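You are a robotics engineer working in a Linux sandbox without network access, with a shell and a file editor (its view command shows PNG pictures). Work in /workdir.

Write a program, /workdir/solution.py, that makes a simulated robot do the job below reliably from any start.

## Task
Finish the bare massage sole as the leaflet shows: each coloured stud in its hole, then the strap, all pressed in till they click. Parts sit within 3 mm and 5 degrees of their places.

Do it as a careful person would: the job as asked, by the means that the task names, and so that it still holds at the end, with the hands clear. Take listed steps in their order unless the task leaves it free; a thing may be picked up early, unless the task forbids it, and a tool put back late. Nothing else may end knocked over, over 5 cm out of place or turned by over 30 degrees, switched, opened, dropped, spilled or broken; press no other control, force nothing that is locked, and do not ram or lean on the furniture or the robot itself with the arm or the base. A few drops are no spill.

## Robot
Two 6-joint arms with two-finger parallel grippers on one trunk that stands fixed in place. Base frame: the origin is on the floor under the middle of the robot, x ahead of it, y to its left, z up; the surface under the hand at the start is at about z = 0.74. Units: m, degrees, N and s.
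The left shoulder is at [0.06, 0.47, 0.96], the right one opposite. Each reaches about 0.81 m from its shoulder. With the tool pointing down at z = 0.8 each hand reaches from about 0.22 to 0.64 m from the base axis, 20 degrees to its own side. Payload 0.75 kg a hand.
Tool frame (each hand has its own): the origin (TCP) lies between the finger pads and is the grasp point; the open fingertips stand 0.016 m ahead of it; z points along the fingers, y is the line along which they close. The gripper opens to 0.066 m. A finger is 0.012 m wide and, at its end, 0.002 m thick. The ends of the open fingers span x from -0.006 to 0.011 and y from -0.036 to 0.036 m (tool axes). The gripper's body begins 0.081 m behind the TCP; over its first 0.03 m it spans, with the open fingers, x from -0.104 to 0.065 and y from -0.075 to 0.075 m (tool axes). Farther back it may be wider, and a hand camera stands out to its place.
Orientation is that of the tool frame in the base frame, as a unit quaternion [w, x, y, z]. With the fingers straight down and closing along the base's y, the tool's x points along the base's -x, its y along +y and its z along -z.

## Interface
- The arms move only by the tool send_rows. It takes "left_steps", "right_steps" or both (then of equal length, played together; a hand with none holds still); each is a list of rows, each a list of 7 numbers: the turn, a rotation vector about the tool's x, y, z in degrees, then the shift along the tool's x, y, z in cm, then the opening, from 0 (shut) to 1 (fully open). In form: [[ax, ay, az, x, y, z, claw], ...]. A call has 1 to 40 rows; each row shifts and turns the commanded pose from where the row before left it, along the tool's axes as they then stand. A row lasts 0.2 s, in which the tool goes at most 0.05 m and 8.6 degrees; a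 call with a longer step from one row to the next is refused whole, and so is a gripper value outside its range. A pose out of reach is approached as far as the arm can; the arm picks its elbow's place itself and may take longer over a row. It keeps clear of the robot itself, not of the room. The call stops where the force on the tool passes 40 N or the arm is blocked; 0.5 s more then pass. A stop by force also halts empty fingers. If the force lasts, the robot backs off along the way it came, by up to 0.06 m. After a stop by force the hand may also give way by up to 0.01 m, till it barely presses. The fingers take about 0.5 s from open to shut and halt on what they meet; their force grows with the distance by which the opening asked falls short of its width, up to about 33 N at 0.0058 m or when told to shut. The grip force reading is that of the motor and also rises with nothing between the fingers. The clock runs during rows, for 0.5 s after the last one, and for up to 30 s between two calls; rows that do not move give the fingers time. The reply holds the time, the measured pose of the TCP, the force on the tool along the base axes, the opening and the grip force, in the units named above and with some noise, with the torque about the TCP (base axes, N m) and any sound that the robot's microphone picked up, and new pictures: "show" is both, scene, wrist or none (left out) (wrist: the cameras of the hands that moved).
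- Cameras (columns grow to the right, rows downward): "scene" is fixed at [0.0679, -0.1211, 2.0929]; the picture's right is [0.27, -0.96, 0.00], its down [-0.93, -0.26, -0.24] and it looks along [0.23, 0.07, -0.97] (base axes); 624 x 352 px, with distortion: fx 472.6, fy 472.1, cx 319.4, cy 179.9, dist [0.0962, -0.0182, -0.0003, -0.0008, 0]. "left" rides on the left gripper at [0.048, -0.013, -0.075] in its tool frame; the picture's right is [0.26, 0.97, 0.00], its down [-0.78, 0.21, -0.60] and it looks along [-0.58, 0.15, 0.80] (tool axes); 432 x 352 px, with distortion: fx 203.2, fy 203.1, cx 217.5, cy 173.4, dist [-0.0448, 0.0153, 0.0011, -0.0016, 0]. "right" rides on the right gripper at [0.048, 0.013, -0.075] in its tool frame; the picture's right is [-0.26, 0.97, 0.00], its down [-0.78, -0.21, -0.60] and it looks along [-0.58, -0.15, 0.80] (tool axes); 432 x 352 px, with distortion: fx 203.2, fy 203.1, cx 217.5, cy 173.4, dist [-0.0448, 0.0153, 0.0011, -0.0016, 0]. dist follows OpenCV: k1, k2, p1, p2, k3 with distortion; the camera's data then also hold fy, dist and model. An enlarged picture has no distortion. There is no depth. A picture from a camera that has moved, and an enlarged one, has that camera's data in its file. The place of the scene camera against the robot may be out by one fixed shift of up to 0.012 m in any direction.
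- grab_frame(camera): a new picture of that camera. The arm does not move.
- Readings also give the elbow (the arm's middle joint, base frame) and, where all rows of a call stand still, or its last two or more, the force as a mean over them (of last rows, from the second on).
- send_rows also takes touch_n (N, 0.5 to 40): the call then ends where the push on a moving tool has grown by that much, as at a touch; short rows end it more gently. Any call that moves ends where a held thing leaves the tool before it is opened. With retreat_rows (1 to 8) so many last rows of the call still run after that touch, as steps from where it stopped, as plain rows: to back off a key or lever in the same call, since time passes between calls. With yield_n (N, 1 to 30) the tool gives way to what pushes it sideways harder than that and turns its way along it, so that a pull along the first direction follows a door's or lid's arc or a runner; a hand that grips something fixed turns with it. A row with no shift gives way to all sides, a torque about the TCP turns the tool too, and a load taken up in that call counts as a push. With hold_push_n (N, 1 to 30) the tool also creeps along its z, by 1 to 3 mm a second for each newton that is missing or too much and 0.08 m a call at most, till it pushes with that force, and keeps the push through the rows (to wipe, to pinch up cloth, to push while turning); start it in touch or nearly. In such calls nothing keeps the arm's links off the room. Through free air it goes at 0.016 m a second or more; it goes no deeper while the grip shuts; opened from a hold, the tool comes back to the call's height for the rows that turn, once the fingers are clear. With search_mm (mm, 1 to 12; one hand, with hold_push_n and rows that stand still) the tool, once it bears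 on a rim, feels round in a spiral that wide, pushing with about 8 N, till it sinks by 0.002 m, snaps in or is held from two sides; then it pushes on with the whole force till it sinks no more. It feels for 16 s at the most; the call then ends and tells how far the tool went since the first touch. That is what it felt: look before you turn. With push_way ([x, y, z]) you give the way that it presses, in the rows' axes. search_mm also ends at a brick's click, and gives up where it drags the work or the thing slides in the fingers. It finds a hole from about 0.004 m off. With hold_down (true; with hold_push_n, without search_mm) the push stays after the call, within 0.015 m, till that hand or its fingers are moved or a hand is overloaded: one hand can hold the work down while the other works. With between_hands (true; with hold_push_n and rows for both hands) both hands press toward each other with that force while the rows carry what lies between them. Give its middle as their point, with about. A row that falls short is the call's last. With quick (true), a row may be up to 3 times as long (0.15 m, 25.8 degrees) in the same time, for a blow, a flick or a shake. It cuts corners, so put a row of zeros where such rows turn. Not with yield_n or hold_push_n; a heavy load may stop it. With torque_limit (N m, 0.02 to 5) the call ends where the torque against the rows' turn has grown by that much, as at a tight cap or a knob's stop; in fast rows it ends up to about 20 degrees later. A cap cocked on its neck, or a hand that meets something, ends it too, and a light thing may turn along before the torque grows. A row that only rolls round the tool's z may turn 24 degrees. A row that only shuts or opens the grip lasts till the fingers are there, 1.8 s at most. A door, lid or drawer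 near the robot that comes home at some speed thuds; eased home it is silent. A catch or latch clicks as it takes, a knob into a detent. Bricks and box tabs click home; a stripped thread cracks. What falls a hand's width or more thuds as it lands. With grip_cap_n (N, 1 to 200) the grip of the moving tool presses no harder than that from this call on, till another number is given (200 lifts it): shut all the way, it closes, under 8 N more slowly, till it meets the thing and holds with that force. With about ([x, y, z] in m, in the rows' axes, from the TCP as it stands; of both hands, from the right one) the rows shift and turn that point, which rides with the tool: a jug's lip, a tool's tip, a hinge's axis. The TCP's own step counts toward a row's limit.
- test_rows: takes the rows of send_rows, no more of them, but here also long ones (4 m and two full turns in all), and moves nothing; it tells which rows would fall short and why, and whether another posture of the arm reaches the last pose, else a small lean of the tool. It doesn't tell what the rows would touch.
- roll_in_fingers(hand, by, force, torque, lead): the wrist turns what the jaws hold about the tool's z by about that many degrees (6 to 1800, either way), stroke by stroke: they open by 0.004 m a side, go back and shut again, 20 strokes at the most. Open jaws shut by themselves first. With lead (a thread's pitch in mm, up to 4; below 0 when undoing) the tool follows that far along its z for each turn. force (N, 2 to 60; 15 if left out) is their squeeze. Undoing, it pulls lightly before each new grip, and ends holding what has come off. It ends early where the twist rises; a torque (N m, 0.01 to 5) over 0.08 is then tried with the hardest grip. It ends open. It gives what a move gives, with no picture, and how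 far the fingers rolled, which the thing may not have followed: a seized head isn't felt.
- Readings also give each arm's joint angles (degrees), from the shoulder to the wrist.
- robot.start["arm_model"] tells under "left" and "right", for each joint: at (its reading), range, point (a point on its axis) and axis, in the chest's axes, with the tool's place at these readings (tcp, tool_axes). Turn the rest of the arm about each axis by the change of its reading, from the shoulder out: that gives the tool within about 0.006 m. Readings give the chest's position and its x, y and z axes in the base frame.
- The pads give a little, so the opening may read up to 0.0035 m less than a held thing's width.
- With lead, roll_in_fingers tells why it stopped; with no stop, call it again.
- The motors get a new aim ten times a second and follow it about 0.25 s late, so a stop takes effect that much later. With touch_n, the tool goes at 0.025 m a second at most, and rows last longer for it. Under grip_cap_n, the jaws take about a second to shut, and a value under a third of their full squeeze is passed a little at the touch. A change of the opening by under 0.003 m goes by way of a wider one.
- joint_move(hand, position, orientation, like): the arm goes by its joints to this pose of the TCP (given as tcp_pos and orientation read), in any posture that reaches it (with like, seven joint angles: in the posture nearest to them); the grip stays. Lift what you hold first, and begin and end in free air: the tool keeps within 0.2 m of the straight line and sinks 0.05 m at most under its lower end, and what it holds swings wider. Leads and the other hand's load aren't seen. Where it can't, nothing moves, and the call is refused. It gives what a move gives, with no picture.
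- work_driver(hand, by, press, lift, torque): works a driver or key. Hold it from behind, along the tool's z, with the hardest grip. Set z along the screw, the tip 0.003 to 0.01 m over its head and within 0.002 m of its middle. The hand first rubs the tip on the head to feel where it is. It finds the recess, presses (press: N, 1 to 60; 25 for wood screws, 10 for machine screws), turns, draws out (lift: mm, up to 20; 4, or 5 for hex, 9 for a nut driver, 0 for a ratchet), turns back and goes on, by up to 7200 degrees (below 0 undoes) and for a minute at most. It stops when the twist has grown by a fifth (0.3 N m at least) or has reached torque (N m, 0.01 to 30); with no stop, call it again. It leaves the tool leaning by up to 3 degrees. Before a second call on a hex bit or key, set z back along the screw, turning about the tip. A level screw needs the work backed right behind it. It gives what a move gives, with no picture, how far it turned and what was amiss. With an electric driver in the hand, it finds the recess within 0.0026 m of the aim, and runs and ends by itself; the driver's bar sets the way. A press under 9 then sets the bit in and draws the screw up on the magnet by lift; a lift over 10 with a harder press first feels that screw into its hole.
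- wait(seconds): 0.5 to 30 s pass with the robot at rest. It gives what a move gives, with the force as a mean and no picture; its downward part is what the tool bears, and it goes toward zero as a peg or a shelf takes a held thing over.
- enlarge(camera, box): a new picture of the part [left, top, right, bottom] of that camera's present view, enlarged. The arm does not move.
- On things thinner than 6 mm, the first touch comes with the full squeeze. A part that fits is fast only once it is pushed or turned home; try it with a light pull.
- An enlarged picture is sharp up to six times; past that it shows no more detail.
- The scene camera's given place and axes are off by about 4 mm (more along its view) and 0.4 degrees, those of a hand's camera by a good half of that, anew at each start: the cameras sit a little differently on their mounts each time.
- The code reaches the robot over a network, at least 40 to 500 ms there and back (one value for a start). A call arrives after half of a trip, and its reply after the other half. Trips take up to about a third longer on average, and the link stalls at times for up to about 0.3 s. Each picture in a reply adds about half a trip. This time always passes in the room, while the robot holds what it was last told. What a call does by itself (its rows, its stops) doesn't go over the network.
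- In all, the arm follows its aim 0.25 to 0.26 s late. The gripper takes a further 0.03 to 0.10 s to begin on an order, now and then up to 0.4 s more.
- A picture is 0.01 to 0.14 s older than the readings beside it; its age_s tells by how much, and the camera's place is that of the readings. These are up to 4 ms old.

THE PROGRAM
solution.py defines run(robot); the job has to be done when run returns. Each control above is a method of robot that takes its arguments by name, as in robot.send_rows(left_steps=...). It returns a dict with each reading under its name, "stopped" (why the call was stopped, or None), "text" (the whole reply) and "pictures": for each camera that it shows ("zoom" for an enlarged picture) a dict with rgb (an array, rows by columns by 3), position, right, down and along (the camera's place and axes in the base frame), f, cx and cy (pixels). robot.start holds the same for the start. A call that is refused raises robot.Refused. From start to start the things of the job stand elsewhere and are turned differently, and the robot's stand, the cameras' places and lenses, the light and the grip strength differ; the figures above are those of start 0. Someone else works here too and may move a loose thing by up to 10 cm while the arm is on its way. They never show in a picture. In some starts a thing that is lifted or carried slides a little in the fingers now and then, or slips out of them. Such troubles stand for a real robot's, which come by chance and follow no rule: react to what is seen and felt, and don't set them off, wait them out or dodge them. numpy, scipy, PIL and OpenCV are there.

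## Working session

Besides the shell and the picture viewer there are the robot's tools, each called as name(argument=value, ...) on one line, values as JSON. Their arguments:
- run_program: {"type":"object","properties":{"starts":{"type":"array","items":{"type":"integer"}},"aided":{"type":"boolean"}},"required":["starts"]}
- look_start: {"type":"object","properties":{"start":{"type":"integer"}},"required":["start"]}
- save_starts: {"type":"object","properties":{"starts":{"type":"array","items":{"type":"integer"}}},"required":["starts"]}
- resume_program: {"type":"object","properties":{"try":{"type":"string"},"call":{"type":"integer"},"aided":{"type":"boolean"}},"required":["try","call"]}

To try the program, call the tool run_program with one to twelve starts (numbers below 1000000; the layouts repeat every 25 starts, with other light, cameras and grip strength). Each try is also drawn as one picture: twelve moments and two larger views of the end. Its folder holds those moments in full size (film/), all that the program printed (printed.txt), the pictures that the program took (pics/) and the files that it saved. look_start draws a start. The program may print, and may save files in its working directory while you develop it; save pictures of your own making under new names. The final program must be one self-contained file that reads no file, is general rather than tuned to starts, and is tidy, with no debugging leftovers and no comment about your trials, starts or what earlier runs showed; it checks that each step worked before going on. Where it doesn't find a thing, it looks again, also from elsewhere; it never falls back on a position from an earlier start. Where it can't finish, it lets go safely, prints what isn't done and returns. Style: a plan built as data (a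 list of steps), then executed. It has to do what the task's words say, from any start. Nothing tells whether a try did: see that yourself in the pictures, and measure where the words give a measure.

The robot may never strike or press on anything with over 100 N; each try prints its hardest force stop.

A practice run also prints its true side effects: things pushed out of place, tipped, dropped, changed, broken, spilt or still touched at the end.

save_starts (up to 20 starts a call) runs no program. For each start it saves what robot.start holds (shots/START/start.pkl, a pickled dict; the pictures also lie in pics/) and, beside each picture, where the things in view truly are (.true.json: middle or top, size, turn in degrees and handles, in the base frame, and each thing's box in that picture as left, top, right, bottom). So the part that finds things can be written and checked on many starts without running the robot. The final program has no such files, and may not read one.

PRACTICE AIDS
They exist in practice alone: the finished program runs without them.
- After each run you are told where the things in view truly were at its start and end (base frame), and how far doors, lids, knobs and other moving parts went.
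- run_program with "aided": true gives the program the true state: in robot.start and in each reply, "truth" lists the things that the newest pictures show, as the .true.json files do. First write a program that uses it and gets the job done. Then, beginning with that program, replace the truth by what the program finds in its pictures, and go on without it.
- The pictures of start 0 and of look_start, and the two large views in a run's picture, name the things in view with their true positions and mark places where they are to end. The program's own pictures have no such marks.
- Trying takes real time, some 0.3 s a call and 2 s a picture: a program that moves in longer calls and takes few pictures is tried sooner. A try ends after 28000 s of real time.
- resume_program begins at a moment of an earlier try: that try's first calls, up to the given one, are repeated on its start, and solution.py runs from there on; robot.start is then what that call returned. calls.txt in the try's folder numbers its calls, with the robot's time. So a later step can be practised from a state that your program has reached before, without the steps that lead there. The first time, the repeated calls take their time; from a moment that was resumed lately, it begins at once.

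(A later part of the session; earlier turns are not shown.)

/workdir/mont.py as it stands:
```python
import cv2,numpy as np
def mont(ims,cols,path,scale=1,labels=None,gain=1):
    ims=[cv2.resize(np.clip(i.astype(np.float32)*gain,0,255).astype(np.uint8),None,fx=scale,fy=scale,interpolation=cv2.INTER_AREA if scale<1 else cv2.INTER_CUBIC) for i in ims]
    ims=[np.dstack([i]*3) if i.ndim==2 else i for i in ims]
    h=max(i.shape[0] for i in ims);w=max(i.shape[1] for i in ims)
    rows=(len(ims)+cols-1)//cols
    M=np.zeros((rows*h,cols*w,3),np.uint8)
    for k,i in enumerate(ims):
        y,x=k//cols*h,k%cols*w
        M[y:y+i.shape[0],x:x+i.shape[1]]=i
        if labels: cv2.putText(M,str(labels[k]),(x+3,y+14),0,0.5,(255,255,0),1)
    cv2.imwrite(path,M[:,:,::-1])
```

```bash
cd /workdir && cat src/p4_things.py src/p5_fit.py src/p6_bench.py
```

```text
# ---------------------------------------------------------------- studs and strap

PEG_TIP, HEAD_FOOT = 14.5 * MM, 4.5 * MM  # below a stud's origin, the middle of its head's straight side
STRAP_PEG, STRAP_TOP, STRAP_WIDTH = 8 * MM, 65 * MM, 44 * MM  # the strap's origin lies between its pegs' tips


def head_radius(kind):
    return (12.5 if kind == "white" else 9) * MM


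def lathe(profile, count=32):
    angles = np.arange(count) * 2 * np.pi / count
    return np.vstack([at_height(np.column_stack([np.cos(angles), np.sin(angles)]) * r, z) for r, z in profile]) * MM


def arch(angle, out=0.0):
    """A point of the strap's band, or so many mm outside its middle layer."""
    return np.array([0, (42.5 + out) * np.cos(angle), 13.5 + (50 + out) * np.sin(angle)]) * MM


@functools.cache
def shape(kind):
    """The convex parts of a stud or of the strap."""
    if kind != "strap":
        r = head_radius(kind) / MM
        return [lathe([(2.5, -14.5), (4, -13), (4, -4.5)]),
                lathe([(r - 0.4, -4.5), (r, -4.1), (r, 4.5), (0.866 * r, 7), (0.5 * r, 8.83), (0, 9.5)])]
    angles = np.linspace(0, np.pi, 17)
    band = [np.array([arch(angle, out) + (side * STRAP_WIDTH / 2, 0, 0)
                      for angle in pair for out in (-1.5, 1.5) for side in (-1, 1)])
            for pair in zip(angles, angles[1:])]
    feet = [np.array(list(itertools.product((-22, 22), (y - 5, y + 5), (8, 15)))) * MM for y in (-42.5, 42.5)]
    return band + feet + [lathe([(1.8, 0), (3, 1.3), (3, 8)], 12) + at_height(peg, 0) for peg in STRAP_PEGS]


class Thing:
    def __init__(self, kind, position, axes=np.eye(3)):
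        self.kind, self.position, self.axes = kind, position, axes

    def parts(self):
        return [part @ self.axes.T + self.position for part in shape(self.kind)]

    def middle(self):
        return self.position + self.axes[:, 2] * (STRAP_TOP / 2 if self.kind == "strap" else -2 * MM)

    def radius(self):
        return 0.06 if self.kind == "strap" else 0.015

    def tilt(self):
        return np.arccos(np.clip(self.axes[2, 2], -1, 1))

    def lowest(self):
        return min(part[:, 2].min() for part in self.parts())

    def changed(self, shift, rotation=(0, 0, 0)):
        return Thing(self.kind, self.position + shift, turn(rotation) @ self.axes)

    def seen_from(self, position, axes):
        return Thing(self.kind, (self.position - position) @ axes, axes.T @ self.axes)

    def carried_by(self, position, axes):
        return Thing(self.kind, position + axes @ self.position, axes @ self.axes)


def guess_strap(top, pixels, floor):
    """The upright strap whose silhouette best covers these pixels of an overhead view, and how well."""
    best, middle = (0, None), pixels.mean(0)
    for yaw in np.arange(-90, 90, 5) * DEG:
        strap = Thing("strap", at_height(top.on_level(middle, floor + 0.04), floor), about(2, yaw))
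        moments = cv2.moments(top.silhouette(strap.parts()))
        if moments["m00"]:
            gap = middle - np.array([moments["m10"], moments["m01"]]) / moments["m00"]
            strap = strap.changed(at_height(gap[::-1] * MM, 0))
            shared = float(top.silhouette(strap.parts())[pixels[:, 1], pixels[:, 0]].sum())
            best = max(best, (shared / (moments["m00"] + len(pixels) - shared), strap), key=lambda b: b[0])
    return best


# ---------------------------------------------------------------- fitting a part to pictures

DIRECTIONS = 16


class Evidence:
    """How much each spot of a view looks like the part's outline, for each way that the outline may face."""

    def __init__(self, view, thing, relief=None):
        self.view, self.relief, self.scale = view, relief, view.scale(thing.middle())
        self.fingers = morph(view.silhouette(view.fingers), cv2.MORPH_DILATE, 1.6 * self.scale)
        blur = max(1.0, 0.2 * self.scale)
        image = cv2.GaussianBlur(view.rgb / np.float32(view.camera.table_colour), (0, 0), blur)
        gain = np.float32(2 * blur) / (cv2.GaussianBlur(image, (0, 0), 6 * blur) + 0.2)
        down, right = (slope * gain for slope in np.gradient(image, axis=(0, 1)))
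        own, likely = (cv2.GaussianBlur(np.float32(view.colours[name]), (0, 0), 2 * blur)
                       for name in (thing.kind, "pale" if thing.kind == "white" else thing.kind))
        maps = []
        for angle in np.arange(DIRECTIONS) * 2 * np.pi / DIRECTIONS:
            c, s = float(np.cos(angle)), float(np.sin(angle))
            step = np.maximum(norm(right * c + down * s) - 1.3 * norm(down * c - right * s) - 0.01, 0)
            offset = np.int32(np.round(np.array([s, c]) * 4 * blur))
            inside, outside = np.roll(likely, offset, (0, 1)), np.roll(own, -offset, (0, 1))
            maps.append(step / (step + 0.06) * (0.25 + 0.75 * inside) * (1 - 0.6 * outside))
        self.maps = np.array(maps)

    def widened(self):
        return np.array([(cv2.dilate(m, disc(1.2 * self.scale)) + cv2.dilate(m, disc(2.6 * self.scale))) / 2
                         for m in self.maps])

    def read(self, maps, pixels, normals):
        way = np.int32(np.round(heading(normals) * DIRECTIONS / (2 * np.pi))) % DIRECTIONS
        x, y = np.moveaxis(np.clip(np.int32(np.round(pixels)), 0, self.view.size - 1), -1, 0)
        return maps[way, y, x] * (self.view.margin(pixels) > 3)

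    def outline(self, thing):
        """Points of the thing along the unhidden part of its outline, with their pixels and outward normals."""
        parts, points, normals = thing.parts(), [], []
        for part in parts:
            order = cv2.convexHull(np.float32(self.view.project(part)), returnPoints=False)[:, 0]
            corners = part[np.r_[order, order[0]]]
            sides = np.diff(self.view.project(corners), axis=0)
            run = np.r_[0, np.cumsum(norm(sides))]
            stops = np.arange(0.5, min(run[-1] / self.scale, 300)) * self.scale
            points.append(np.column_stack([np.interp(stops, run, values) for values in corners.T]))
            normals.append(unit(sides[np.searchsorted(run, stops) - 1, ::-1] * (1, -1)))
        points, normals = np.vstack(points), np.vstack(normals)
        pixels = self.view.project(points)
        free = np.broadcast_to(~self.fingers & (self.view.silhouette(parts) == 0), self.maps.shape)
        keep = self.read(free, pixels + 2.5 * normals, normals)
        if self.relief:
            keep &= ~self.relief.hides(points, self.view.origin)
        return points[keep], pixels[keep], normals[keep]

    def gaps(self, thing, reach):
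        """For each outline point: the way to the best edge nearby, how the pose changes it, and the edge's weight."""
        points, pixels, normals = self.outline(thing)
        offsets = np.linspace(-1, 1, 31)[:, None]
        profiles = self.read(self.maps, pixels + offsets[..., None] * reach * self.scale * normals, normals)
        profiles = profiles * (1 - 0.35 * offsets ** 2)
        peak = abs(offsets - offsets[profiles.argmax(0), 0]) * reach < 0.4
        shares = np.maximum(profiles - 0.85 * profiles.max(0), 0) * peak + 1e-9
        gaps = (shares * offsets).sum(0) / shares.sum(0) * reach * self.scale
        local = (points - self.view.origin) @ self.view.axes
        outward = np.column_stack([normals, -(normals * local[:, :2]).sum(1) / local[:, 2]]) @ self.view.axes.T
        return (gaps * local[:, 2] / self.view.focal[0],
                np.hstack([outward, np.cross(points - thing.position, outward)]), profiles.max(0))


def refine(thing, evidence, doubt, frame=np.eye(3), reaches=(2, 1.5, 1, 0.7, 0.5)):
    """Move the thing onto the edges in the views; doubt limits its shift and its turn along the frame's axes."""
    basis, change, moved = np.kron(np.eye(2), frame) * doubt, np.zeros(6), thing
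    for reach in reaches:
        gaps, slope, strength = (np.concatenate(x) for x in zip(*(e.gaps(moved, reach) for e in evidence)))
        slope, step = slope @ basis, np.zeros(6)
        for tolerance in np.array([1, 0.5, 0.3]) * reach * MM:
            weighted = slope.T * strength ** 2 / (1 + ((gaps - slope @ step) / tolerance) ** 2) / (0.25 * MM) ** 2
            step = np.linalg.solve(weighted @ slope + np.eye(6), weighted @ gaps - change)
        change = change + step
        moved = thing.changed(*np.split(basis @ change, 2))
    return moved


def support(thing, evidence):
    """The strength of the edge at each point of the thing's outline in the views."""
    return np.concatenate([e.gaps(thing, 0.4)[2] for e in evidence])


def likeness(thing, evidence):
    strengths = support(thing, evidence)
    return strengths.sum() / (len(strengths) + 5)


def best_fit(guesses, shifts, evidence, doubt, frame=np.eye(3)):
    """Try each guess at each shift, refine the best few, and give the one that explains most edges."""
    ranked = []
    for guess in guesses:
        scores = np.zeros(len(shifts))
        for e in evidence:
            points, _, normals = e.outline(guess)
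            stride = 1 + len(points) // 90
            pixels = e.view.project(points[::stride] + shifts[:, None])
            scores += (e.read(e.widened, pixels, normals[::stride]) - 0.3).sum(1) * stride
        ranked.append((scores.max(), guess.changed(shifts[scores.argmax()])))
    ranked.sort(key=lambda entry: -entry[0])
    fits = [refine(guess, evidence, doubt, frame) for _, guess in ranked[:8]]
    return max(fits, key=lambda fit: (support(fit, evidence) - 0.25).sum())


def grid(reach, step=1.0):
    """Level shifts up to so many mm."""
    ticks = np.arange(-(reach // step), reach // step + 1) * step
    shifts = np.array(list(itertools.product(ticks, ticks, [0])))
    return shifts[norm(shifts) <= reach] * MM


def doubt_of(shift, rotation):
    return np.r_[np.broadcast_to(shift, 3) * MM, np.broadcast_to(rotation, 3) * DEG]


# ---------------------------------------------------------------- the bench

STAND_FRONT, STAND_TOP = 0.18, 0.835  # the plate that the robot stands on


def draw(heights, parts):
    for part in parts:
        hull = cv2.convexHull(np.int32(np.column_stack(cells(part)[::-1])))
        x, y, w, h = cv2.boundingRect(hull)
        patch = cv2.fillConvexPoly(np.zeros((h, w), np.float32), hull - np.int32([x, y]), float(part[:, 2].max()))
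        heights[y:y + h, x:x + w] = np.maximum(heights[y:y + h, x:x + w], patch)


class Relief:
    """The height of whatever stands on each cell of the table."""

    def __init__(self, heights):
        self.heights = heights
        self.grown = {gap: cv2.dilate(heights, disc(2 * gap + 1)) for gap in (1, 3, 6, 12)}

    def hides(self, points, eye):
        path = points + np.multiply.outer(np.geomspace(2, 120, 32) * MM, unit(eye - points))
        return (self.heights[cells(path)] > path[..., 2] + MM).any(0)

    def crowding(self, positions, axes, opening):
        """A cost for each pose of the hand that grows as it comes near to things."""
        cost = np.zeros(len(positions))
        fingers = np.vstack(finger_shapes(opening))
        for skin, tiers in ((fingers, ((1, -1, 8), (3, -1, 2), (6, -1, 0.5))),
                            (HAND_SKIN, ((1, 0, 30), (3, 3, 6), (6, 6, 1.5), (12, 10, 0.5)))):
            points = positions[:, None] + skin @ axes.transpose(0, 2, 1)
            index = cells(points)
            for beside, above, price in tiers:
                touching = (self.grown[beside][index] + above * MM > points[..., 2]).sum(1)
                cost += price * np.where(touching > 0, 1 + np.sqrt(touching) / 4, 0)
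        return cost

    def headroom(self, positions, axes, skin):
        points = positions[:, None] + skin @ axes.transpose(0, 2, 1)
        return (points[..., 2] - self.grown[12][cells(points)]).min(1)


class Bench:
    """What is known of the table: sole, rack, loose and fitted parts, and things to keep clear of."""

    def __init__(self):
        self.sole = Plate(SOLE_HOLES, SOLE_OUTLINE, TABLE + 24 * MM)
        self.rack = Plate(RACK_HOLES, RACK_OUTLINE, TABLE + 14 * MM)
        self.loose, self.fitted = [], []
        self.clutter = np.full(MAP_SHAPE, TABLE, np.float32)
        self.foreign = np.zeros(MAP_SHAPE, bool)
        self.tabletop = np.zeros(MAP_SHAPE, bool)

    def seat(self, step):
        """The part of a step as it sits when pressed home."""
        kind, place = step
        rise = -STRAP_PEG if kind == "strap" else HEAD_FOOT
        return Thing(kind, self.sole.points(np.array(place) * MM) + rise * UP, about(2, self.sole.place[2]))

    def relief(self, without=None):
        heights = self.clutter.copy()
        draw(heights, [plate.body() for plate in (self.sole, self.rack) if plate.place is not None])
        for thing in self.loose + [self.seat(step) for step in self.fitted]:
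            if thing is not without:
                draw(heights, thing.parts())
        heights[:1 + round((STAND_FRONT - MAP_CORNER[0]) / MM) + 6] = STAND_TOP + 0.015
        return Relief(heights)

    def learn_table_colour(self, views):
        grid = np.moveaxis(np.mgrid[-135:136:5, -115:116:5], 0, -1)
        points = at_height(self.rack.points(grid[(abs(grid) > (108, 85)).any(2)] * MM), TABLE)
        colours = []
        for view in views:
            pixels = view.project(points)
            free = (view.margin(pixels) > 0) & (sample(view.silhouette(view.fingers), pixels[None])[0] == 0)
            colours.append(sample(view.rgb, pixels[None])[0][free])
        colours = np.vstack(colours)
        colours = colours[colours.min(1) > 0.72 * colours.max(1)]
        views[0].camera.table_colour = np.median(colours[colours.sum(1) > np.quantile(colours.sum(1), 0.25)], 0)

    def map_clutter(self, top):
        """Find the finished slipper, the leaflet and whatever else has nothing to do with the job."""
        def on_map(mask, height):
            return sample(np.uint8(mask), top.project(map_points(TABLE + height))) > 0

        def raise_to(mask, height):
            self.clutter = np.maximum(self.clutter, np.float32(TABLE + mask * height))

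        colours = top.colours
        self.clutter = np.full(MAP_SHAPE, TABLE, np.float32)
        plates = morph(top.silhouette([self.sole.body(), self.rack.body()]), cv2.MORPH_DILATE, 7)
        self.tabletop = hull_mask(np.vstack(patches(morph(on_map(colours["table"], 0), cv2.MORPH_OPEN, 9), 1500)))

        white = morph(colours["white"], cv2.MORPH_OPEN, 5)
        leaflet = np.zeros(MAP_SHAPE, bool)
        for pixels in patches(morph(white, cv2.MORPH_CLOSE, 7), 1500):
            behind = top.on_level(pixels, TABLE)[:, 0].min() > self.rack.place[0] + 0.12
            if behind and np.ptp(pixels[:, 0]) > 100:
                leaflet |= np.maximum.accumulate(on_map(hull_mask(pixels), 0), 0)
            else:
                raise_to(on_map(hull_mask(pixels), 0.012), 0.016)
        raise_to(leaflet, 0.03 + 2.5 * MM * np.cumsum(leaflet, 0))

        for pixels in patches(morph(colours["teal"], cv2.MORPH_CLOSE, 5), 600):
            board = morph(hull_mask(pixels), cv2.MORPH_DILATE, 7)
            board = on_map(board, 0.025) & on_map(board, 0.07)
            raise_to(board, 0.076)
            raise_to(morph(board, cv2.MORPH_DILATE, 21), 0.022)

        self.foreign = leaflet
        warm = (colours["wood"] | colours["strap"]) & ~plates & ~leaflet
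        for pixels in patches(morph(morph(warm, cv2.MORPH_CLOSE, 3), cv2.MORPH_OPEN, 7), 800):
            area = hull_mask(pixels)
            wood = np.argwhere(morph(area & colours["wood"] & ~plates, cv2.MORPH_OPEN, 7))[:, ::-1]
            if len(wood) < 8000:
                raise_to(on_map(morph(area & colours["wood"], cv2.MORPH_OPEN, 7), 0.012), 0.014)
                continue
            slab = on_map(hull_mask(wood), 0.024)
            raise_to(slab, 0.025)
            raise_to(morph(slab, cv2.MORPH_ERODE, 25), 0.04)
            self.foreign = self.foreign | slab
            for band in patches(morph(area & colours["strap"], cv2.MORPH_OPEN, 7), 2000)[:1]:
                draw(self.clutter, guess_strap(top, band, self.sole.top - STRAP_PEG)[1].parts())

    def spot_parts(self, top):
        """Loose studs and the loose strap in an overhead view; the studs are taken to stand upright."""
        found = []
        fitted = morph(top.silhouette([p for step in self.fitted for p in self.seat(step).parts()]), cv2.MORPH_DILATE, 7)
        for kind in ("white", "red", "green", "yellow"):
            radius = head_radius(kind) / MM
            mask = ndimage.binary_fill_holes(morph(top.colours[kind], cv2.MORPH_CLOSE, 3)) & ~fitted
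            for pixels in patches(morph(mask, cv2.MORPH_OPEN, 7), 0.8 * radius ** 2):
                if max(cv2.minAreaRect(np.float32(pixels))[1]) < 7 * radius:
                    stud = Thing(kind, top.on_level(pixels.mean(0), TABLE + PEG_TIP))
                    count = int(np.clip(len(pixels) / max(top.silhouette(stud.parts()).sum(), 1) + 0.5, 1, 3))
                    along = pixels @ np.linalg.eigh(np.cov(pixels.T))[1][:, 1]
                    found += [Thing(kind, top.on_level(part.mean(0), TABLE + PEG_TIP))
                              for part in np.array_split(pixels[np.argsort(along)], count)]
        for pixels in patches(morph(top.colours["strap"], cv2.MORPH_OPEN, 5), 1200):
            likeness, strap = guess_strap(top, pixels, TABLE)
            if likeness > 0.55:
                found.append(strap)
        return [thing for thing in found if self.tabletop[cells(thing.position)]
                and not self.foreign[cells(thing.position)] and self.clutter[cells(thing.position)] < TABLE + 0.05]
```

```bash
cd /workdir && cat src/p7_plan.py src/p8_job.py
```

```text
# ---------------------------------------------------------------- choosing grips and routes

FINGERTIP = np.array([3.1, 0, 15.7]) * MM  # the middle of the fingers' ends
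TIP_HALF_WIDTH = 5.3 * MM
REGRIP_COST, HOPELESS = 5.0, 90.0


class Grips:
    """Ways to hold a part: the hand's pose in the part's frame, the width held, and how ill it suits pushing."""

    def __init__(self, entries):
        self.positions, self.axes, self.widths, self.pushing = map(np.array, zip(*entries))


def stud_grips(kind):
    for lean in np.arange(-180, 180, 5) * DEG:
        axes = attitude(0.0, lean)
        if abs(lean) < 57 * DEG:
            # The fingers' ends stay above the head's underside, so that the stud can be pushed home.
            aside = 1.8 * MM * np.clip(lean / (30 * DEG), -1, 1)
            depth = HEAD_FOOT - 1.2 * MM - (TIP_HALF_WIDTH - abs(aside)) * abs(np.sin(lean))
            position = -depth * UP - axes @ (FINGERTIP + (aside, 0, 0))
        else:
            position = -axes @ (FINGERTIP - 4.5 * MM * UP)
        yield position, axes, 2 * head_radius(kind), ((lean / DEG - 20) / 25) ** 2 + (lean / DEG / 33) ** 6


def strap_grips():
    for angle, lean in itertools.product(np.arange(30, 151, 20) * DEG, np.arange(-60, 61, 7.5) * DEG):
        axes = attitude(np.pi / 2, lean)
        yield (arch(angle) - axes @ (FINGERTIP - 9 * MM * UP), axes, STRAP_WIDTH,
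               20 * abs(np.cos(angle)) + (lean / DEG / 25) ** 4)
    for angle, dip, way, side in itertools.product(np.array([15, 28, 40]) * DEG, np.array([34, 41, 48]) * DEG,
                                                   (-1, 1), (-1, 1)):
        # One finger inside and one outside a leg of the band, coming in over its edge.
        down = unit(arch(angle - DEG) - arch(angle + DEG))
        along, closing = np.sin(dip) * down + (way * np.cos(dip), 0, 0), side * np.cross(down, (1, 0, 0))
        axes = np.column_stack([np.cross(closing, along), closing, along])
        yield arch(angle) + 5 * MM * down - (way * 13 * MM, 0, 0) - axes @ FINGERTIP, axes, 3 * MM, 40.0


@functools.cache
def grips_for(kind):
    return Grips(strap_grips() if kind == "strap" else stud_grips(kind))


def opening_for(width):
    return width + (9 if 0.01 < width < 0.03 else 14) * MM


class Handling:
    """For a part in one pose: the best pose of the hand for each arm and grip, and what it costs."""

    def __init__(self, thing, grips, arms, relief):
        self.thing = thing
        count = 2 if thing.kind == "strap" else 36
        frames = thing.axes @ about(2, np.arange(count) * 2 * np.pi / count)
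        axes = frames @ grips.axes[:, None]
        positions = thing.position + np.einsum("sij,gj->gsi", frames, grips.positions)
        costs = np.array([arm.strain(positions, axes) for arm in arms])
        costs += np.minimum(grips.pushing, 1)[:, None] / 2 + 6 * axes[..., 2, 1] ** 2
        costs += np.where(axes[..., 2, 2] < -0.45, 0, np.inf)
        for width in np.unique(grips.widths):
            chosen = np.isfinite(costs).any(0) & (grips.widths == width)[:, None]
            costs[:, chosen] += relief.crowding(positions[chosen], axes[chosen], opening_for(width))
        best = np.arange(len(positions)), costs.argmin(2)
        self.costs, self.positions, self.axes = costs.min(2), positions[best], axes[best]


def resting(kind, point, tilt, yaw):
    """The part lying on the surface at that point."""
    thing = Thing(kind, point, about(2, yaw) @ about(1, tilt))
    return thing.changed((point[2] - thing.lowest()) * UP)


def stopovers(kind, rack, relief):
    """Poses on the free parts of the rack in which a part can be left to be gripped anew."""
    if kind == "strap":
        things = [resting(kind, point, 0.0, yaw) for yaw in np.arange(0, 180, 15) * DEG
                  for point in rack.points(np.array(list(itertools.product((-35, 0, 35), (-12, 12)))) * MM)]
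        things = [strap for strap in things if cKDTree(rack.holes()).query(
            strap.position + at_height(STRAP_PEGS, 0) @ strap.axes.T)[0].min() > 9 * MM]
    else:
        things = [Thing(kind, hole + HEAD_FOOT * UP) for hole in rack.holes()]
        things += [resting(kind, point, tilt * DEG, yaw) for yaw in np.arange(0, 360, 30) * DEG
                   for tilt in ((47, 90) if kind == "white" else (90,))
                   for point in rack.points(np.array([(-46, 23), (-46, -23), (0, -23)]) * MM)]
    return [thing for thing in things if relief.grown[6][cells(np.vstack(thing.parts()))].max() < rack.top + MM]


class Route:
    """The cheapest way to bring a part to its seat, by way of the rack if one grip will not do."""

    def __init__(self, thing, seat, arms, bench):
        self.relief, grips = bench.relief(without=thing), grips_for(thing.kind)
        start, end = (Handling(pose, grips, arms, self.relief) for pose in (thing, seat))
        end.costs += grips.pushing
        stations = [end]
        if (start.costs + end.costs).min() > start.costs.min() + end.costs.min() + REGRIP_COST - 1:
            stations += [Handling(pose, grips, arms, self.relief)
                         for pose in stopovers(thing.kind, bench.rack, self.relief)
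                         if pose.tilt() < 0.1 or thing.tilt() > 0.1]
        costs = np.array([station.costs for station in stations])
        remaining = np.r_[0, np.full(len(stations) - 1, np.inf)]
        for _ in range(4):
            onward = (costs + remaining[:, None, None]).min(0)
            remaining[1:] = (costs[1:] + onward).min((1, 2), initial=np.inf) + REGRIP_COST
        best = np.unravel_index((start.costs + onward).argmin(), onward.shape)
        self.cost, self.arm, self.width = (start.costs + onward)[best], arms[best[0]], grips.widths[best[1]]
        self.position, self.axes = start.positions[best], start.axes[best]
        self.goal = stations[(costs[:, best[0], best[1]] + remaining).argmin()].thing


# ---------------------------------------------------------------- the job

# Views of the holes for calibration: share of the way from rack to sole, mm ahead, yaw and lean of the hand.
CALIBRATION_VIEWS = [(0.6, 0, 150, -20), (0.0, -40, 0, 10), (0.3, 30, 70, 0), (0.7, -40, -70, 0),
                     (1.0, 50, 0, 30), (0.3, 0, -50, 32), (0.7, 0, 50, 32), (0.0, 50, 0, 32)]
# Where in the tool frame a stud can be looked at, in mm.
VIEWING_SPOTS = np.array([(-45, 0, 55), (-10, 0, 70), (-70, 0, 90)])


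class Job:
    def __init__(self, robot):
        self.arms = [Arm(robot, side) for side in ("left", "right")]
        self.scene, self.bench = SceneCamera(robot), Bench()

    # ------------------------------------------------------------ moving about

    def carry(self, arm, position, axes, descent=0.0):
        """Up, over and down to a pose, no higher than the things on the way call for."""
        relief, ends = self.bench.relief(), [arm.pose(), (position + descent * UP, axes)]
        load = [part[::3] for part in arm.held.parts()] if arm.held else []
        skin = np.vstack([HAND_SKIN, *finger_shapes(max(arm.opening, arm.reading("width"))), *load])
        for level in np.arange(TABLE + 0.04, TABLE + 0.3, 0.01):
            stations = [arm.solve(at_height(point, max(point[2], level)), frame) for point, frame in ends]
            if relief.headroom(*arm.pose(np.linspace(*stations, 40)), skin).min() > 0.018:
                break
        log('    carry', arm.side, position / MM, 'level', round(level, 2), 'q', arm.solve(position, axes) / DEG)  #D
        if arm.follow([(stations[0], 0.012), (stations[1], 0.03), (arm.solve(position, axes), 0.012)])["stopped"]:
            raise Setback("the arm was stopped on its way")

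    def park(self, arm):
        if not arm.parked:
            self.carry(arm, *arm.rest_pose())
            arm.parked = True

    def travel(self, arm, position, axes, descent=0.0):
        for other in self.arms:
            if other is not arm:
                self.park(other)
        self.carry(arm, position, axes, descent)

    # ------------------------------------------------------------ looking

    def survey(self):
        for arm in self.arms:
            self.park(arm)
        bench, tiles = self.bench, self.scene.tiles()
        for plate in (bench.rack, bench.sole):
            if not plate.search(find_holes(tiles, plate.top)):
                raise Setback("the sole or the rack is not to be seen")
        bench.learn_table_colour(tiles)
        top = Overhead(tiles, TABLE + PEG_TIP)
        bench.map_clutter(top)
        bench.loose = bench.spot_parts(top)
        log('survey', bench.sole.place / [MM, MM, DEG], bench.rack.place / [MM, MM, DEG], [(t.kind, (t.position[:2] / MM).round().tolist()) for t in bench.loose])  #D
        return tiles

    def calibration_views(self, arm):
        relief, views = self.bench.relief(), []
        skin = np.vstack([HAND_SKIN, *finger_shapes(FULL_OPENING)])
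        for share, ahead, yaw, lean in CALIBRATION_VIEWS:
            rack, sole = (plate.points(np.array([ahead * MM, 0])) for plate in (self.bench.rack, self.bench.sole))
            focus = rack + share * (sole - rack)
            axes = attitude(arm.bearing(focus) + yaw * DEG, lean * DEG)
            position = focus - axes @ (-0.03, 0, 0.11)
            for _ in range(40):
                if arm.strain(position, axes) > 4:
                    position = position + 0.01 * unit(at_height(arm.shoulder - position, 0))
                elif relief.headroom(position[None], axes[None], skin)[0] < 0.04:
                    position = position + 0.01 * UP
                else:
                    self.travel(arm, position, axes)
                    views.append(arm.look())
                    break
        return views

    def calibrate(self):
        """Look at the holes from many sides, to learn how far the arms' readings and the cameras are off."""
        self.survey()
        before = self.bench.sole.holes()
        views = [self.calibration_views(arm) for arm in self.arms]
        tiles = self.survey()
        if norm(self.bench.sole.holes() - before).max() > 2 * MM:
            raise Setback("the sole has been moved")
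        calibration = Calibration([self.bench.sole, self.bench.rack])
        for arm, own in zip(self.arms, views):
            arm.errors = np.zeros(14)
            if calibration.add_arm(arm, own) < 4:
                raise Setback(f"the {arm.side} camera did not make out the holes")
        calibration.finish(self.arms, self.scene, tiles)
        log('cal', ' '.join(f'{len(k)}:{np.sqrt(((v.project(calibration.holes()[k])-p)**2).mean()):.2f}' for v, k, p in calibration.sightings))  #D
        for own in views:
            for view in own:
                view.update()
            self.bench.learn_table_colour(own)
        self.survey()

    def viewpoint(self, arm, thing, relief, earlier):
        """A pose from which the hand's camera sees the thing aslant, unhidden and from a new side."""
        target = thing.middle()
        yaw, lean, spot = (values.ravel() for values in np.mgrid[-180:180:12, 0:50:8, :len(VIEWING_SPOTS)])
        axes = attitude(yaw * DEG, lean * DEG)
        positions = target - np.einsum("nij,nj->ni", axes, VIEWING_SPOTS[spot] * MM + (thing.radius() - 0.015) * UP)
        eyes = positions + axes @ arm.lens
        sights = unit(eyes - target)
        points = np.vstack(thing.parts())
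        cost = arm.strain(positions, axes) / 2 + ((np.arccos(sights[:, 2]) / DEG - 50) / 15) ** 2 + (spot == 2)
        cost += 15 * relief.hides(points[::len(points) // 20], eyes[:, None]).mean(1)
        for view in earlier:
            cost += 12 * np.maximum(sights @ unit(view.origin - target) - 0.55, 0)
        cost[relief.headroom(positions, axes, np.vstack([HAND_SKIN, *finger_shapes(FULL_OPENING)])) < 0.018] = np.inf
        if not np.isfinite(cost.min()):
            raise Setback(f"the {thing.kind} part cannot be looked at")
        return positions[cost.argmin()], axes[cost.argmin()]

    def guesses(self, thing):
        """The poses in which a part may have come to rest about here."""
        plates = [plate for plate in (self.bench.sole, self.bench.rack) if plate.depth_inside(thing.position) > -0.01]
        floors = [at_height(thing.position, level) for level in [TABLE] + [plate.top for plate in plates]]
        if thing.kind == "strap":
            return [resting("strap", floor, 0.0, heading(thing.axes[:, 0]) + yaw * DEG)
                    for floor in floors for yaw in range(-15, 16, 3)]
        poses = [(0, 0), *itertools.product((50, 90, 115, 140, 163), range(0, 360, 30))]
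        return ([resting(thing.kind, floor, tilt * DEG, yaw * DEG) for floor in floors for tilt, yaw in poses]
                + [Thing(thing.kind, floor + HEAD_FOOT * UP) for floor in floors[1:]])

    def inspect(self, arm, thing):
        """Find the exact pose of a loose part from two sides."""
        relief, evidence = self.bench.relief(without=thing), []
        arm.opening = FULL_OPENING
        for _ in range(2):
            self.travel(arm, *self.viewpoint(arm, thing, relief, [e.view for e in evidence]))
            evidence.append(Evidence(arm.look_closely(thing.middle(), thing.radius() + 0.018), thing, relief))
        dump('inspect', thing, evidence, self.guesses(thing))  #D
        fit = best_fit(self.guesses(thing), grid(13), evidence, doubt_of((3, 3, 1), 3 if thing.kind == "strap" else 15))
        report('  inspect', fit, evidence, self)  #D
        if likeness(fit, evidence) < 0.25:
            raise Setback(f"there is no {thing.kind} part where it was expected")
        thing.position, thing.axes = fit.position, fit.axes
        if fit.tilt() < 10 * DEG:
            thing.axes = turn(np.cross(fit.axes[:, 2], UP)) @ fit.axes

    def check_grip(self, arm):
        """See how the part sits in the fingers now."""
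        if arm.reading("width") < 0.4 * MM:
            arm.held = None
            raise Setback("the part is not in the fingers")
        view = arm.look_closely(arm.held.carried_by(*arm.pose()).middle(), arm.held.radius() + 0.01)
        position, axes = arm.pose_in(view)
        thing = arm.held.carried_by(position, axes)
        evidence = [Evidence(view, thing)]
        dump('grip', thing, evidence, (position, axes))  #D
        fit = refine(thing, evidence, doubt_of((1, 0.7, 1), (1, 4, 1)), axes, (3, 2, 1.5, 1, 0.7, 0.5))
        report('  grip', fit, evidence, self)  #D
        log('    moved in hand', (fit.position - thing.position) @ axes / MM, turn_of(fit.axes @ thing.axes.T) @ axes / DEG, 'w', arm.reading('width'), arm.reading('grasp_force'))  #D
        arm.held = fit.seen_from(position, axes)

    # ------------------------------------------------------------ handling

    def pick(self, route, thing):
        arm = route.arm
        grip = thing.seen_from(route.position, route.axes)
        arm.opening = opening_for(route.width)
        self.travel(arm, route.position + 0.028 * UP, route.axes, 0.015)
        evidence = [Evidence(arm.look_closely(thing.middle(), thing.radius() + 0.012), thing, route.relief)]
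        dump('hover', thing, evidence)  #D
        fit = best_fit([thing], grid(4), evidence, doubt_of((2, 2, 0.3), 0.5))
        report('  hover', fit, evidence, self)  #D
        log('    shift', (fit.position - thing.position) / MM)  #D
        if likeness(fit, evidence) < 0.2:
            raise Setback(f"the {thing.kind} part has been moved")
        position = route.position + fit.position - thing.position
        arm.lower(position, route.axes)
        arm.opening = 0
        arm.send(np.zeros((2, 6)))
        arm.held = Thing(thing.kind, fit.position, thing.axes).seen_from(*arm.pose())
        arm.held.position[1] = grip.position[1] + arm.drift()[1]
        log('    closed', (arm.held.position - grip.position) / MM, 'w', arm.reading('width'), arm.reading('grasp_force'))  #D
        self.bench.loose.remove(thing)

    def hand_pose(self, arm, goal):
        """The best pose of the hand for putting what it holds into the goal pose."""
        grip = Thing(goal.kind, np.zeros(3)).seen_from(arm.held.position, arm.held.axes)
        handling = Handling(goal, Grips([(grip.position, grip.axes, arm.reading("width"), 0)]), [arm], self.bench.relief())
        return handling.costs[0, 0], handling.positions[0, 0], handling.axes[0, 0]

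    def put(self, arm, goal, plate):
        local = goal.seen_from(plate.points(np.zeros(2)), about(2, plate.place[2]))
        sunk = max(plate.top - goal.lowest(), 0)
        cost, position, axes = self.hand_pose(arm, goal)
        self.travel(arm, position + (sunk + 0.02) * UP, axes, 0.015)
        self.check_grip(arm)
        if not plate.correct(arm.look(), goal.position):
            log('    PLATE NOT SEEN')  #D
        goal = local.carried_by(plate.points(np.zeros(2)), about(2, plate.place[2]))
        cost, position, axes = self.hand_pose(arm, goal)
        log('    put cost', round(cost, 1), 'lean', round(np.arccos(-axes[2, 2]) / DEG))  #D
        arm.lower(position + (sunk + 0.8 * MM) * UP, axes, 0.5 * MM)
        if sunk > MM:
            way = forward(arm.joints(), 0)[1].T @ -UP
            arm.send(np.zeros((5, 6)), hold_push_n=20 if plate is self.bench.sole else 6, search_mm=4, push_way=way.tolist())
            log('    pushed', (arm.pose()[0] - position) / MM, arm.reading('ft_force'), arm.reply['stopped'], arm.reply.get('heard'))  #D
        shift = arm.drift() * 100
        arm.opening = opening_for(arm.reading("width") + MM)
        arm.send([np.r_[0, 0, 0, shift], np.zeros(6)])
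        log('    opened', (arm.pose()[0] - position) / MM, arm.reading('ft_force'))  #D
        arm.held = None
        arm.rise(0.03)
        log('    risen', (arm.pose()[0] - position) / MM, arm.reading('ft_force'))  #D
        return goal

    def fit(self, step):
        bench = self.bench
        log('STEP', step)  #D
        routes = [(Route(thing, bench.seat(step), self.arms, bench), thing)
                  for thing in bench.loose if thing.kind == step[0]]
        if not routes:
            raise Setback(f"no {step[0]} part is to be seen")
        route, thing = min(routes, key=lambda entry: entry[0].cost)
        for _ in range(5):
            self.inspect(route.arm, thing)
            seat = bench.seat(step)
            route = Route(thing, seat, self.arms, bench)
            log('  route', round(route.cost, 1), route.arm.side, 'lean', round(np.arccos(-route.axes[2, 2]) / DEG), 'to', route.goal is seat, route.goal.position / MM, round(route.goal.tilt() / DEG))  #D
            if route.cost > HOPELESS:
                raise Setback(f"the {thing.kind} part cannot be gripped where it lies")
            self.pick(route, thing)
            thing = self.put(route.arm, route.goal, bench.sole if route.goal is seat else bench.rack)
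            if route.goal is seat:
                break
            bench.loose.append(thing)
            route = Route(thing, seat, self.arms, bench)
        bench.fitted.append(step)
        bench.sole.open[PLAN.index(step)] = False
        bench.sole.correct(route.arm.look(), thing.position)
        report('  seated', bench.seat(step), [], self)  #D


def run(robot):
    job = Job(robot)
    for _ in range(3):
        try:
            job.calibrate()
            break
        except Setback as setback:
            log('SETBACK', setback)  #D
    for step in PLAN:
        for _ in range(2):
            try:
                job.fit(step)
                break
            except Setback as setback:
                log('SETBACK', setback)  #D
                job.survey()
    for arm in job.arms:
        job.park(arm)
```

```bash
cd /workdir && cat wrap.py sumlog.py dv.py; ls; ls runs
```

```text
# ======== dev recorder (not part of the final program)
import pickle as _pk, time as _time, sys as _sys, traceback as _tb
np.set_printoptions(suppress=True,precision=1,linewidth=220)
_LOG=open('log.txt','w')
class _Rec:
    def __init__(s,robot):
        s._r=robot;s.start=robot.start;s.Refused=robot.Refused;s.f=open('rec.pkl','wb');s.n=0;s.last=robot.start;s.truth=robot.start.get('truth');s.t=0;s.put('start',{},robot.start)
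    def put(s,name,kw,r):
        r=dict(r);r['pictures']={k:dict(p,rgb=cv2.imencode('.png',np.asarray(p['rgb']))[1]) for k,p in (r.get('pictures') or {}).items()}
        _pk.dump((name,kw,r),s.f);s.f.flush()
    def __getattr__(s,name):
        def call(**kw):
            r=getattr(s._r,name)(**kw);s.n+=1;s.last=r;s.put(name,kw,r);s.t=r.get('time_s',s.t)
            if r.get('pictures'): s.truth=r.get('truth')
            x=[l for l in r['text'].split('\n') if not l.startswith(('left_','right_','chest','time_s','left joints','right joints','stops so')) and 'times; it has' not in l and l]
            if x and name!='grab_frame': log('      TEXT',' | '.join(x)[:260])
            return r
        return call
_REC=None
def log(*a): print(f'[{_REC.n if _REC else 0}]',*a,file=_LOG,flush=True)
_run=run
def run(robot):
    global _REC
    _REC=_Rec(robot) if type(robot).__name__!='Replay' else robot;t=_time.time()
    try: _run(_REC)
    except BaseException: log(_tb.format_exc());raise
    finally: log('real',round(_time.time()-t),'cpu',round(_time.process_time()))
def dump(tag,thing,evidence,extra=None):
    def ev(e):
        v=e.view;h=e.relief.heights if e.relief else None
        return dict(rgb=cv2.imencode('.png',np.uint8(v.rgb))[1],focal=v.focal,middle=v.middle,origin=v.origin,axes=v.axes,fingers=v.fingers,table=v.camera.table_colour,
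                    heights=None if h is None else cv2.imencode('.png',np.uint16((h-TABLE)*1e4+.5))[1])
    th=lambda t:(t.kind,t.position,t.axes)
    if isinstance(extra,list): extra=[th(t) for t in extra]
    with open('fits.pkl','ab') as f: _pk.dump((tag,_REC.n,th(thing),[ev(e) for e in evidence],extra,_REC.truth),f)
def report(tag,fit,evidence,job):
    s=f'{tag} {fit.kind} {fit.position/MM} tilt {fit.tilt()/DEG:.1f} az {heading(fit.axes[:,0 if fit.kind=="strap" else 2])/DEG:.1f} like {[round(float(likeness(fit,[e])),2) for e in evidence]}'
    c=fit.position+fit.axes[:,2]*(.0325 if fit.kind=='strap' else -.0025)
    T=[t for t in (_REC.truth or []) if fit.kind in t['name']]
    if T:
        t=min(T,key=lambda t:norm(t['centre']-c));s+=f' | true-fit {(t["centre"]-c)/MM} tilt {t["tilt"]} yaw {t["yaw"]}'
    log(s)
import sys,re
for d in sys.argv[1:]:
    print('==',d);L=open(d+'/log.txt').read().split('\n');o='';low=None;n=0
    for l in L:
        m=re.match(r'\[(\d+)\] +(\S+) ?(.*)',l)
        if not m: continue
        c,k,r=m.groups();v=lambda i=0:re.sub(r'\s+',' ',re.findall(r'\[([^\]]*)\]',r)[i].strip())
        if k=='lower': low=v();n+=1
        elif k=='inspect': o+=f"\n{c} {r[:3]} T{re.search(r'tilt (\S+)',r)[1]}"
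        elif k=='route': x=r.split();o+=f" {x[1][0]}{x[3]}{'S' if x[5]=='True' else 'r'}"
        elif k=='closed': o+=f" lo{n}({low})";n=0
        elif k=='moved': o+=f" mv({v()}|{v(1).split()[1]})"
        elif k=='put': o+=f" L{r.split()[-1]}"
        elif k=='TEXT':
            if 'went since' in r: o+=' went('+' '.join(f'{float(x)*1e3:.1f}' for x in v().split(','))+')'
            if 'snap' in r: o+=' SNAP'
            if 'stopped' in r: o+=' «'+re.search(r'hand\): (.{0,14})',r+'hand): ?')[1]+'»'
        elif k=='pushed': o+=f" lo{n}({low}) p({v()})";n=0
        elif k=='risen': o+=f" up({v()})";n=0
        elif k in('SETBACK','PLATE'): o+=f' !!{k} {r}'
    print(o)
import pickle,glob,sys,time
exec(''.join(open(f).read() for f in sorted(glob.glob('/workdir/src/p*.py'))))
from mont import mont
np.set_printoptions(suppress=True,precision=1,linewidth=220)
def log(*a): print(*a)
def dec(r):
    r=dict(r);r['pictures']={k:dict(p,rgb=cv2.imdecode(p['rgb'],1)) for k,p in r['pictures'].items()};return r
def load(d):
    f=open(f'/workdir/runs/{d}/rec.pkl' if '/' not in d else d+'/rec.pkl','rb');o=[]
    while True:
        try:o.append(pickle.load(f))
        except Exception:return o
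class FR:
    def __init__(s,r): s.start=dec(r)
def pic(c): return list(dec(c[2])['pictures'].values())[0]
import json
def pics(d):
    o=[]
    for f in sorted(glob.glob(f'/workdir/runs/{d}/pics/*.png')):
        p={k:np.array(v) if isinstance(v,list) else v for k,v in json.load(open(f[:-3]+'json')).items()};p['rgb']=cv2.imread(f)[...,::-1].copy();o.append((f.split('_')[-1][:-4],p))
    return o
def d23(n):
    P=pics(f'023_start{n}');rb=FR.__new__(FR);rb.start=pickle.load(open(f'/workdir/shots/{n}/start.pkl','rb'))
    sc=SceneCamera(rb);arms={s:Arm(rb,s) for s in ('left','right')};T=[];W=[];Z=[];cur=sc
    for k,p in P[3:]:
        if k in arms: cur=arms[k];W.append(View(p,cur))
        elif k=='zoom': (T if cur is sc else Z).append(View(p,cur))
    return rb,sc,arms,T,W,Z
def truth0(n):
    seen={}
    for c in ('scene','left','right'):
        for t in json.load(open(f'/workdir/shots/{n%25}/pics/000_{c}.true.json'))['things']: seen[(t['name'],tuple(t['centre']))]=t
    return list(seen.values())
def showbench(B,top):
    h=B.relief().heights;im=np.clip(top.rgb*1.4,0,255).astype('u1')
    for z,c in ((.005,(255,255,0)),(.03,(255,0,255)),(.06,(0,255,255))): cv2.drawContours(im,cv2.findContours(np.uint8(h>TABLE+z),1,1)[0],-1,c)
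    cv2.drawContours(im,cv2.findContours(np.uint8(B.tabletop),1,1)[0],-1,(0,0,255))
    return im[::-1,::-1]
def dump(*a): pass
def report(*a): pass
class Cam: pass
def fits(d):
    f=open(f'/workdir/runs/{d}/fits.pkl','rb');o=[]
    while True:
        try:o.append(pickle.load(f))
        except Exception:return o
def mkev(F):
    tag,n,th,evs,extra,truth=F;thing=Thing(*th);E=[]
    for e in evs:
        v=View.__new__(View);v.rgb=np.float32(cv2.imdecode(e['rgb'],1));v.size=np.array(v.rgb.shape[1::-1]);v.camera=Cam();v.camera.table_colour=e['table']
        for k in ('focal','middle','origin','axes','fingers'): setattr(v,k,e[k])
        E.append(Evidence(v,thing,None if e['heights'] is None else Relief(np.float32(cv2.imdecode(e['heights'],-1)/1e4+TABLE))))
    return thing,E
def ov(e,things,crop=None,gain=1.6,size=320):
    v=e.view;k=2;im=cv2.resize(np.uint8(np.clip(v.rgb*gain,0,255)),None,fx=k,fy=k,interpolation=cv2.INTER_CUBIC)
    for f in v.fingers: cv2.polylines(im,[cv2.convexHull(np.int32((v.project(f)+.5)*k))],True,(0,200,255),1)
    for t,c in zip(things,((0,255,0),(255,0,255),(0,0,255))):
        for p in e.outline(t)[1]: cv2.circle(im,tuple(np.int32((p+.5)*k).tolist()),2,c,-1)
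    if crop:
        c=(v.project(things[0].middle())+.5)*k;r=int(crop*e.scale*k);im=cv2.resize(cv2.getRectSubPix(im,(2*r,2*r),tuple(c.tolist())),(size,size),interpolation=cv2.INTER_AREA)
    return im
def tru(F,fit):
    c=fit.position+fit.axes[:,2]*(.0325 if fit.kind=='strap' else -.0025);T=[t for t in (F[5] or []) if fit.kind in t['name']]
    if not T: return np.zeros(3)*np.nan,-1,0
    t=min(T,key=lambda t:norm(t['centre']-c));return (t['centre']-c)/MM,t['tilt'],t['yaw']
class Replay:
    class Refused(Exception): pass
    def __init__(s,d): s.R=load(d);s.start=dec(s.R[0][2]);s.n=0
    def __getattr__(s,name):
        def call(**kw):
            if name=='send_rows' and (s.n+1>=len(s.R) or s.R[s.n+1][0]!=name): return s.last
            s.n+=1
            while s.R[s.n][0]=='send_rows' and name!='send_rows': s.n+=1
            assert s.R[s.n][0]==name,(s.n,name,s.R[s.n][0]);r=dec(s.R[s.n][2])
            if name=='send_rows': s.last=r
            return r
        return call
__pycache__
a1.py
a2.py
a3.py
a4.py
a5.py
a6.py
b0.py
b1.py
b10.py
b11.py
b12.py
b13.py
b14.py
b15.py
b16.py
b17.py
b2.py
b3.py
b4.py
b5.py
b6.py
b7.py
b8.py
b9.py
build.sh
c23.pkl
cal.pkl
ctl.pkl
dev.py
dv.py
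e1.py
e2.py
e3.py
e4.py
e5.py
e6.py
e7.py
e8.py
e9.py
lib0.py
lib1.py
log.txt
m1.py
mont.py
pics
runs
shots
show.py
sol.py
solution.py
src
src_024
start0
sumlog.py
tab.py
v
wrap.py
x1.py
002_start1
004_start1
005_start0
005_start10
005_start11
005_start12
005_start2
005_start3
005_start4
005_start5
005_start6
005_start7
005_start8
005_start9
006_start10
006_start13
007_start24
007_start5
007_start6
008_start24
008_start5
009_start24
009_start5
010_start24
011_start24
012_start24
013_start24
014_start24
015_start24
016_start24
017_start24
018_start24
019_start24
020_start24
021_start24
022_start24
023_start11
023_start13
023_start17
023_start22
023_start25
023_start9
024_start1
024_start24
024_start4
024_start6
```

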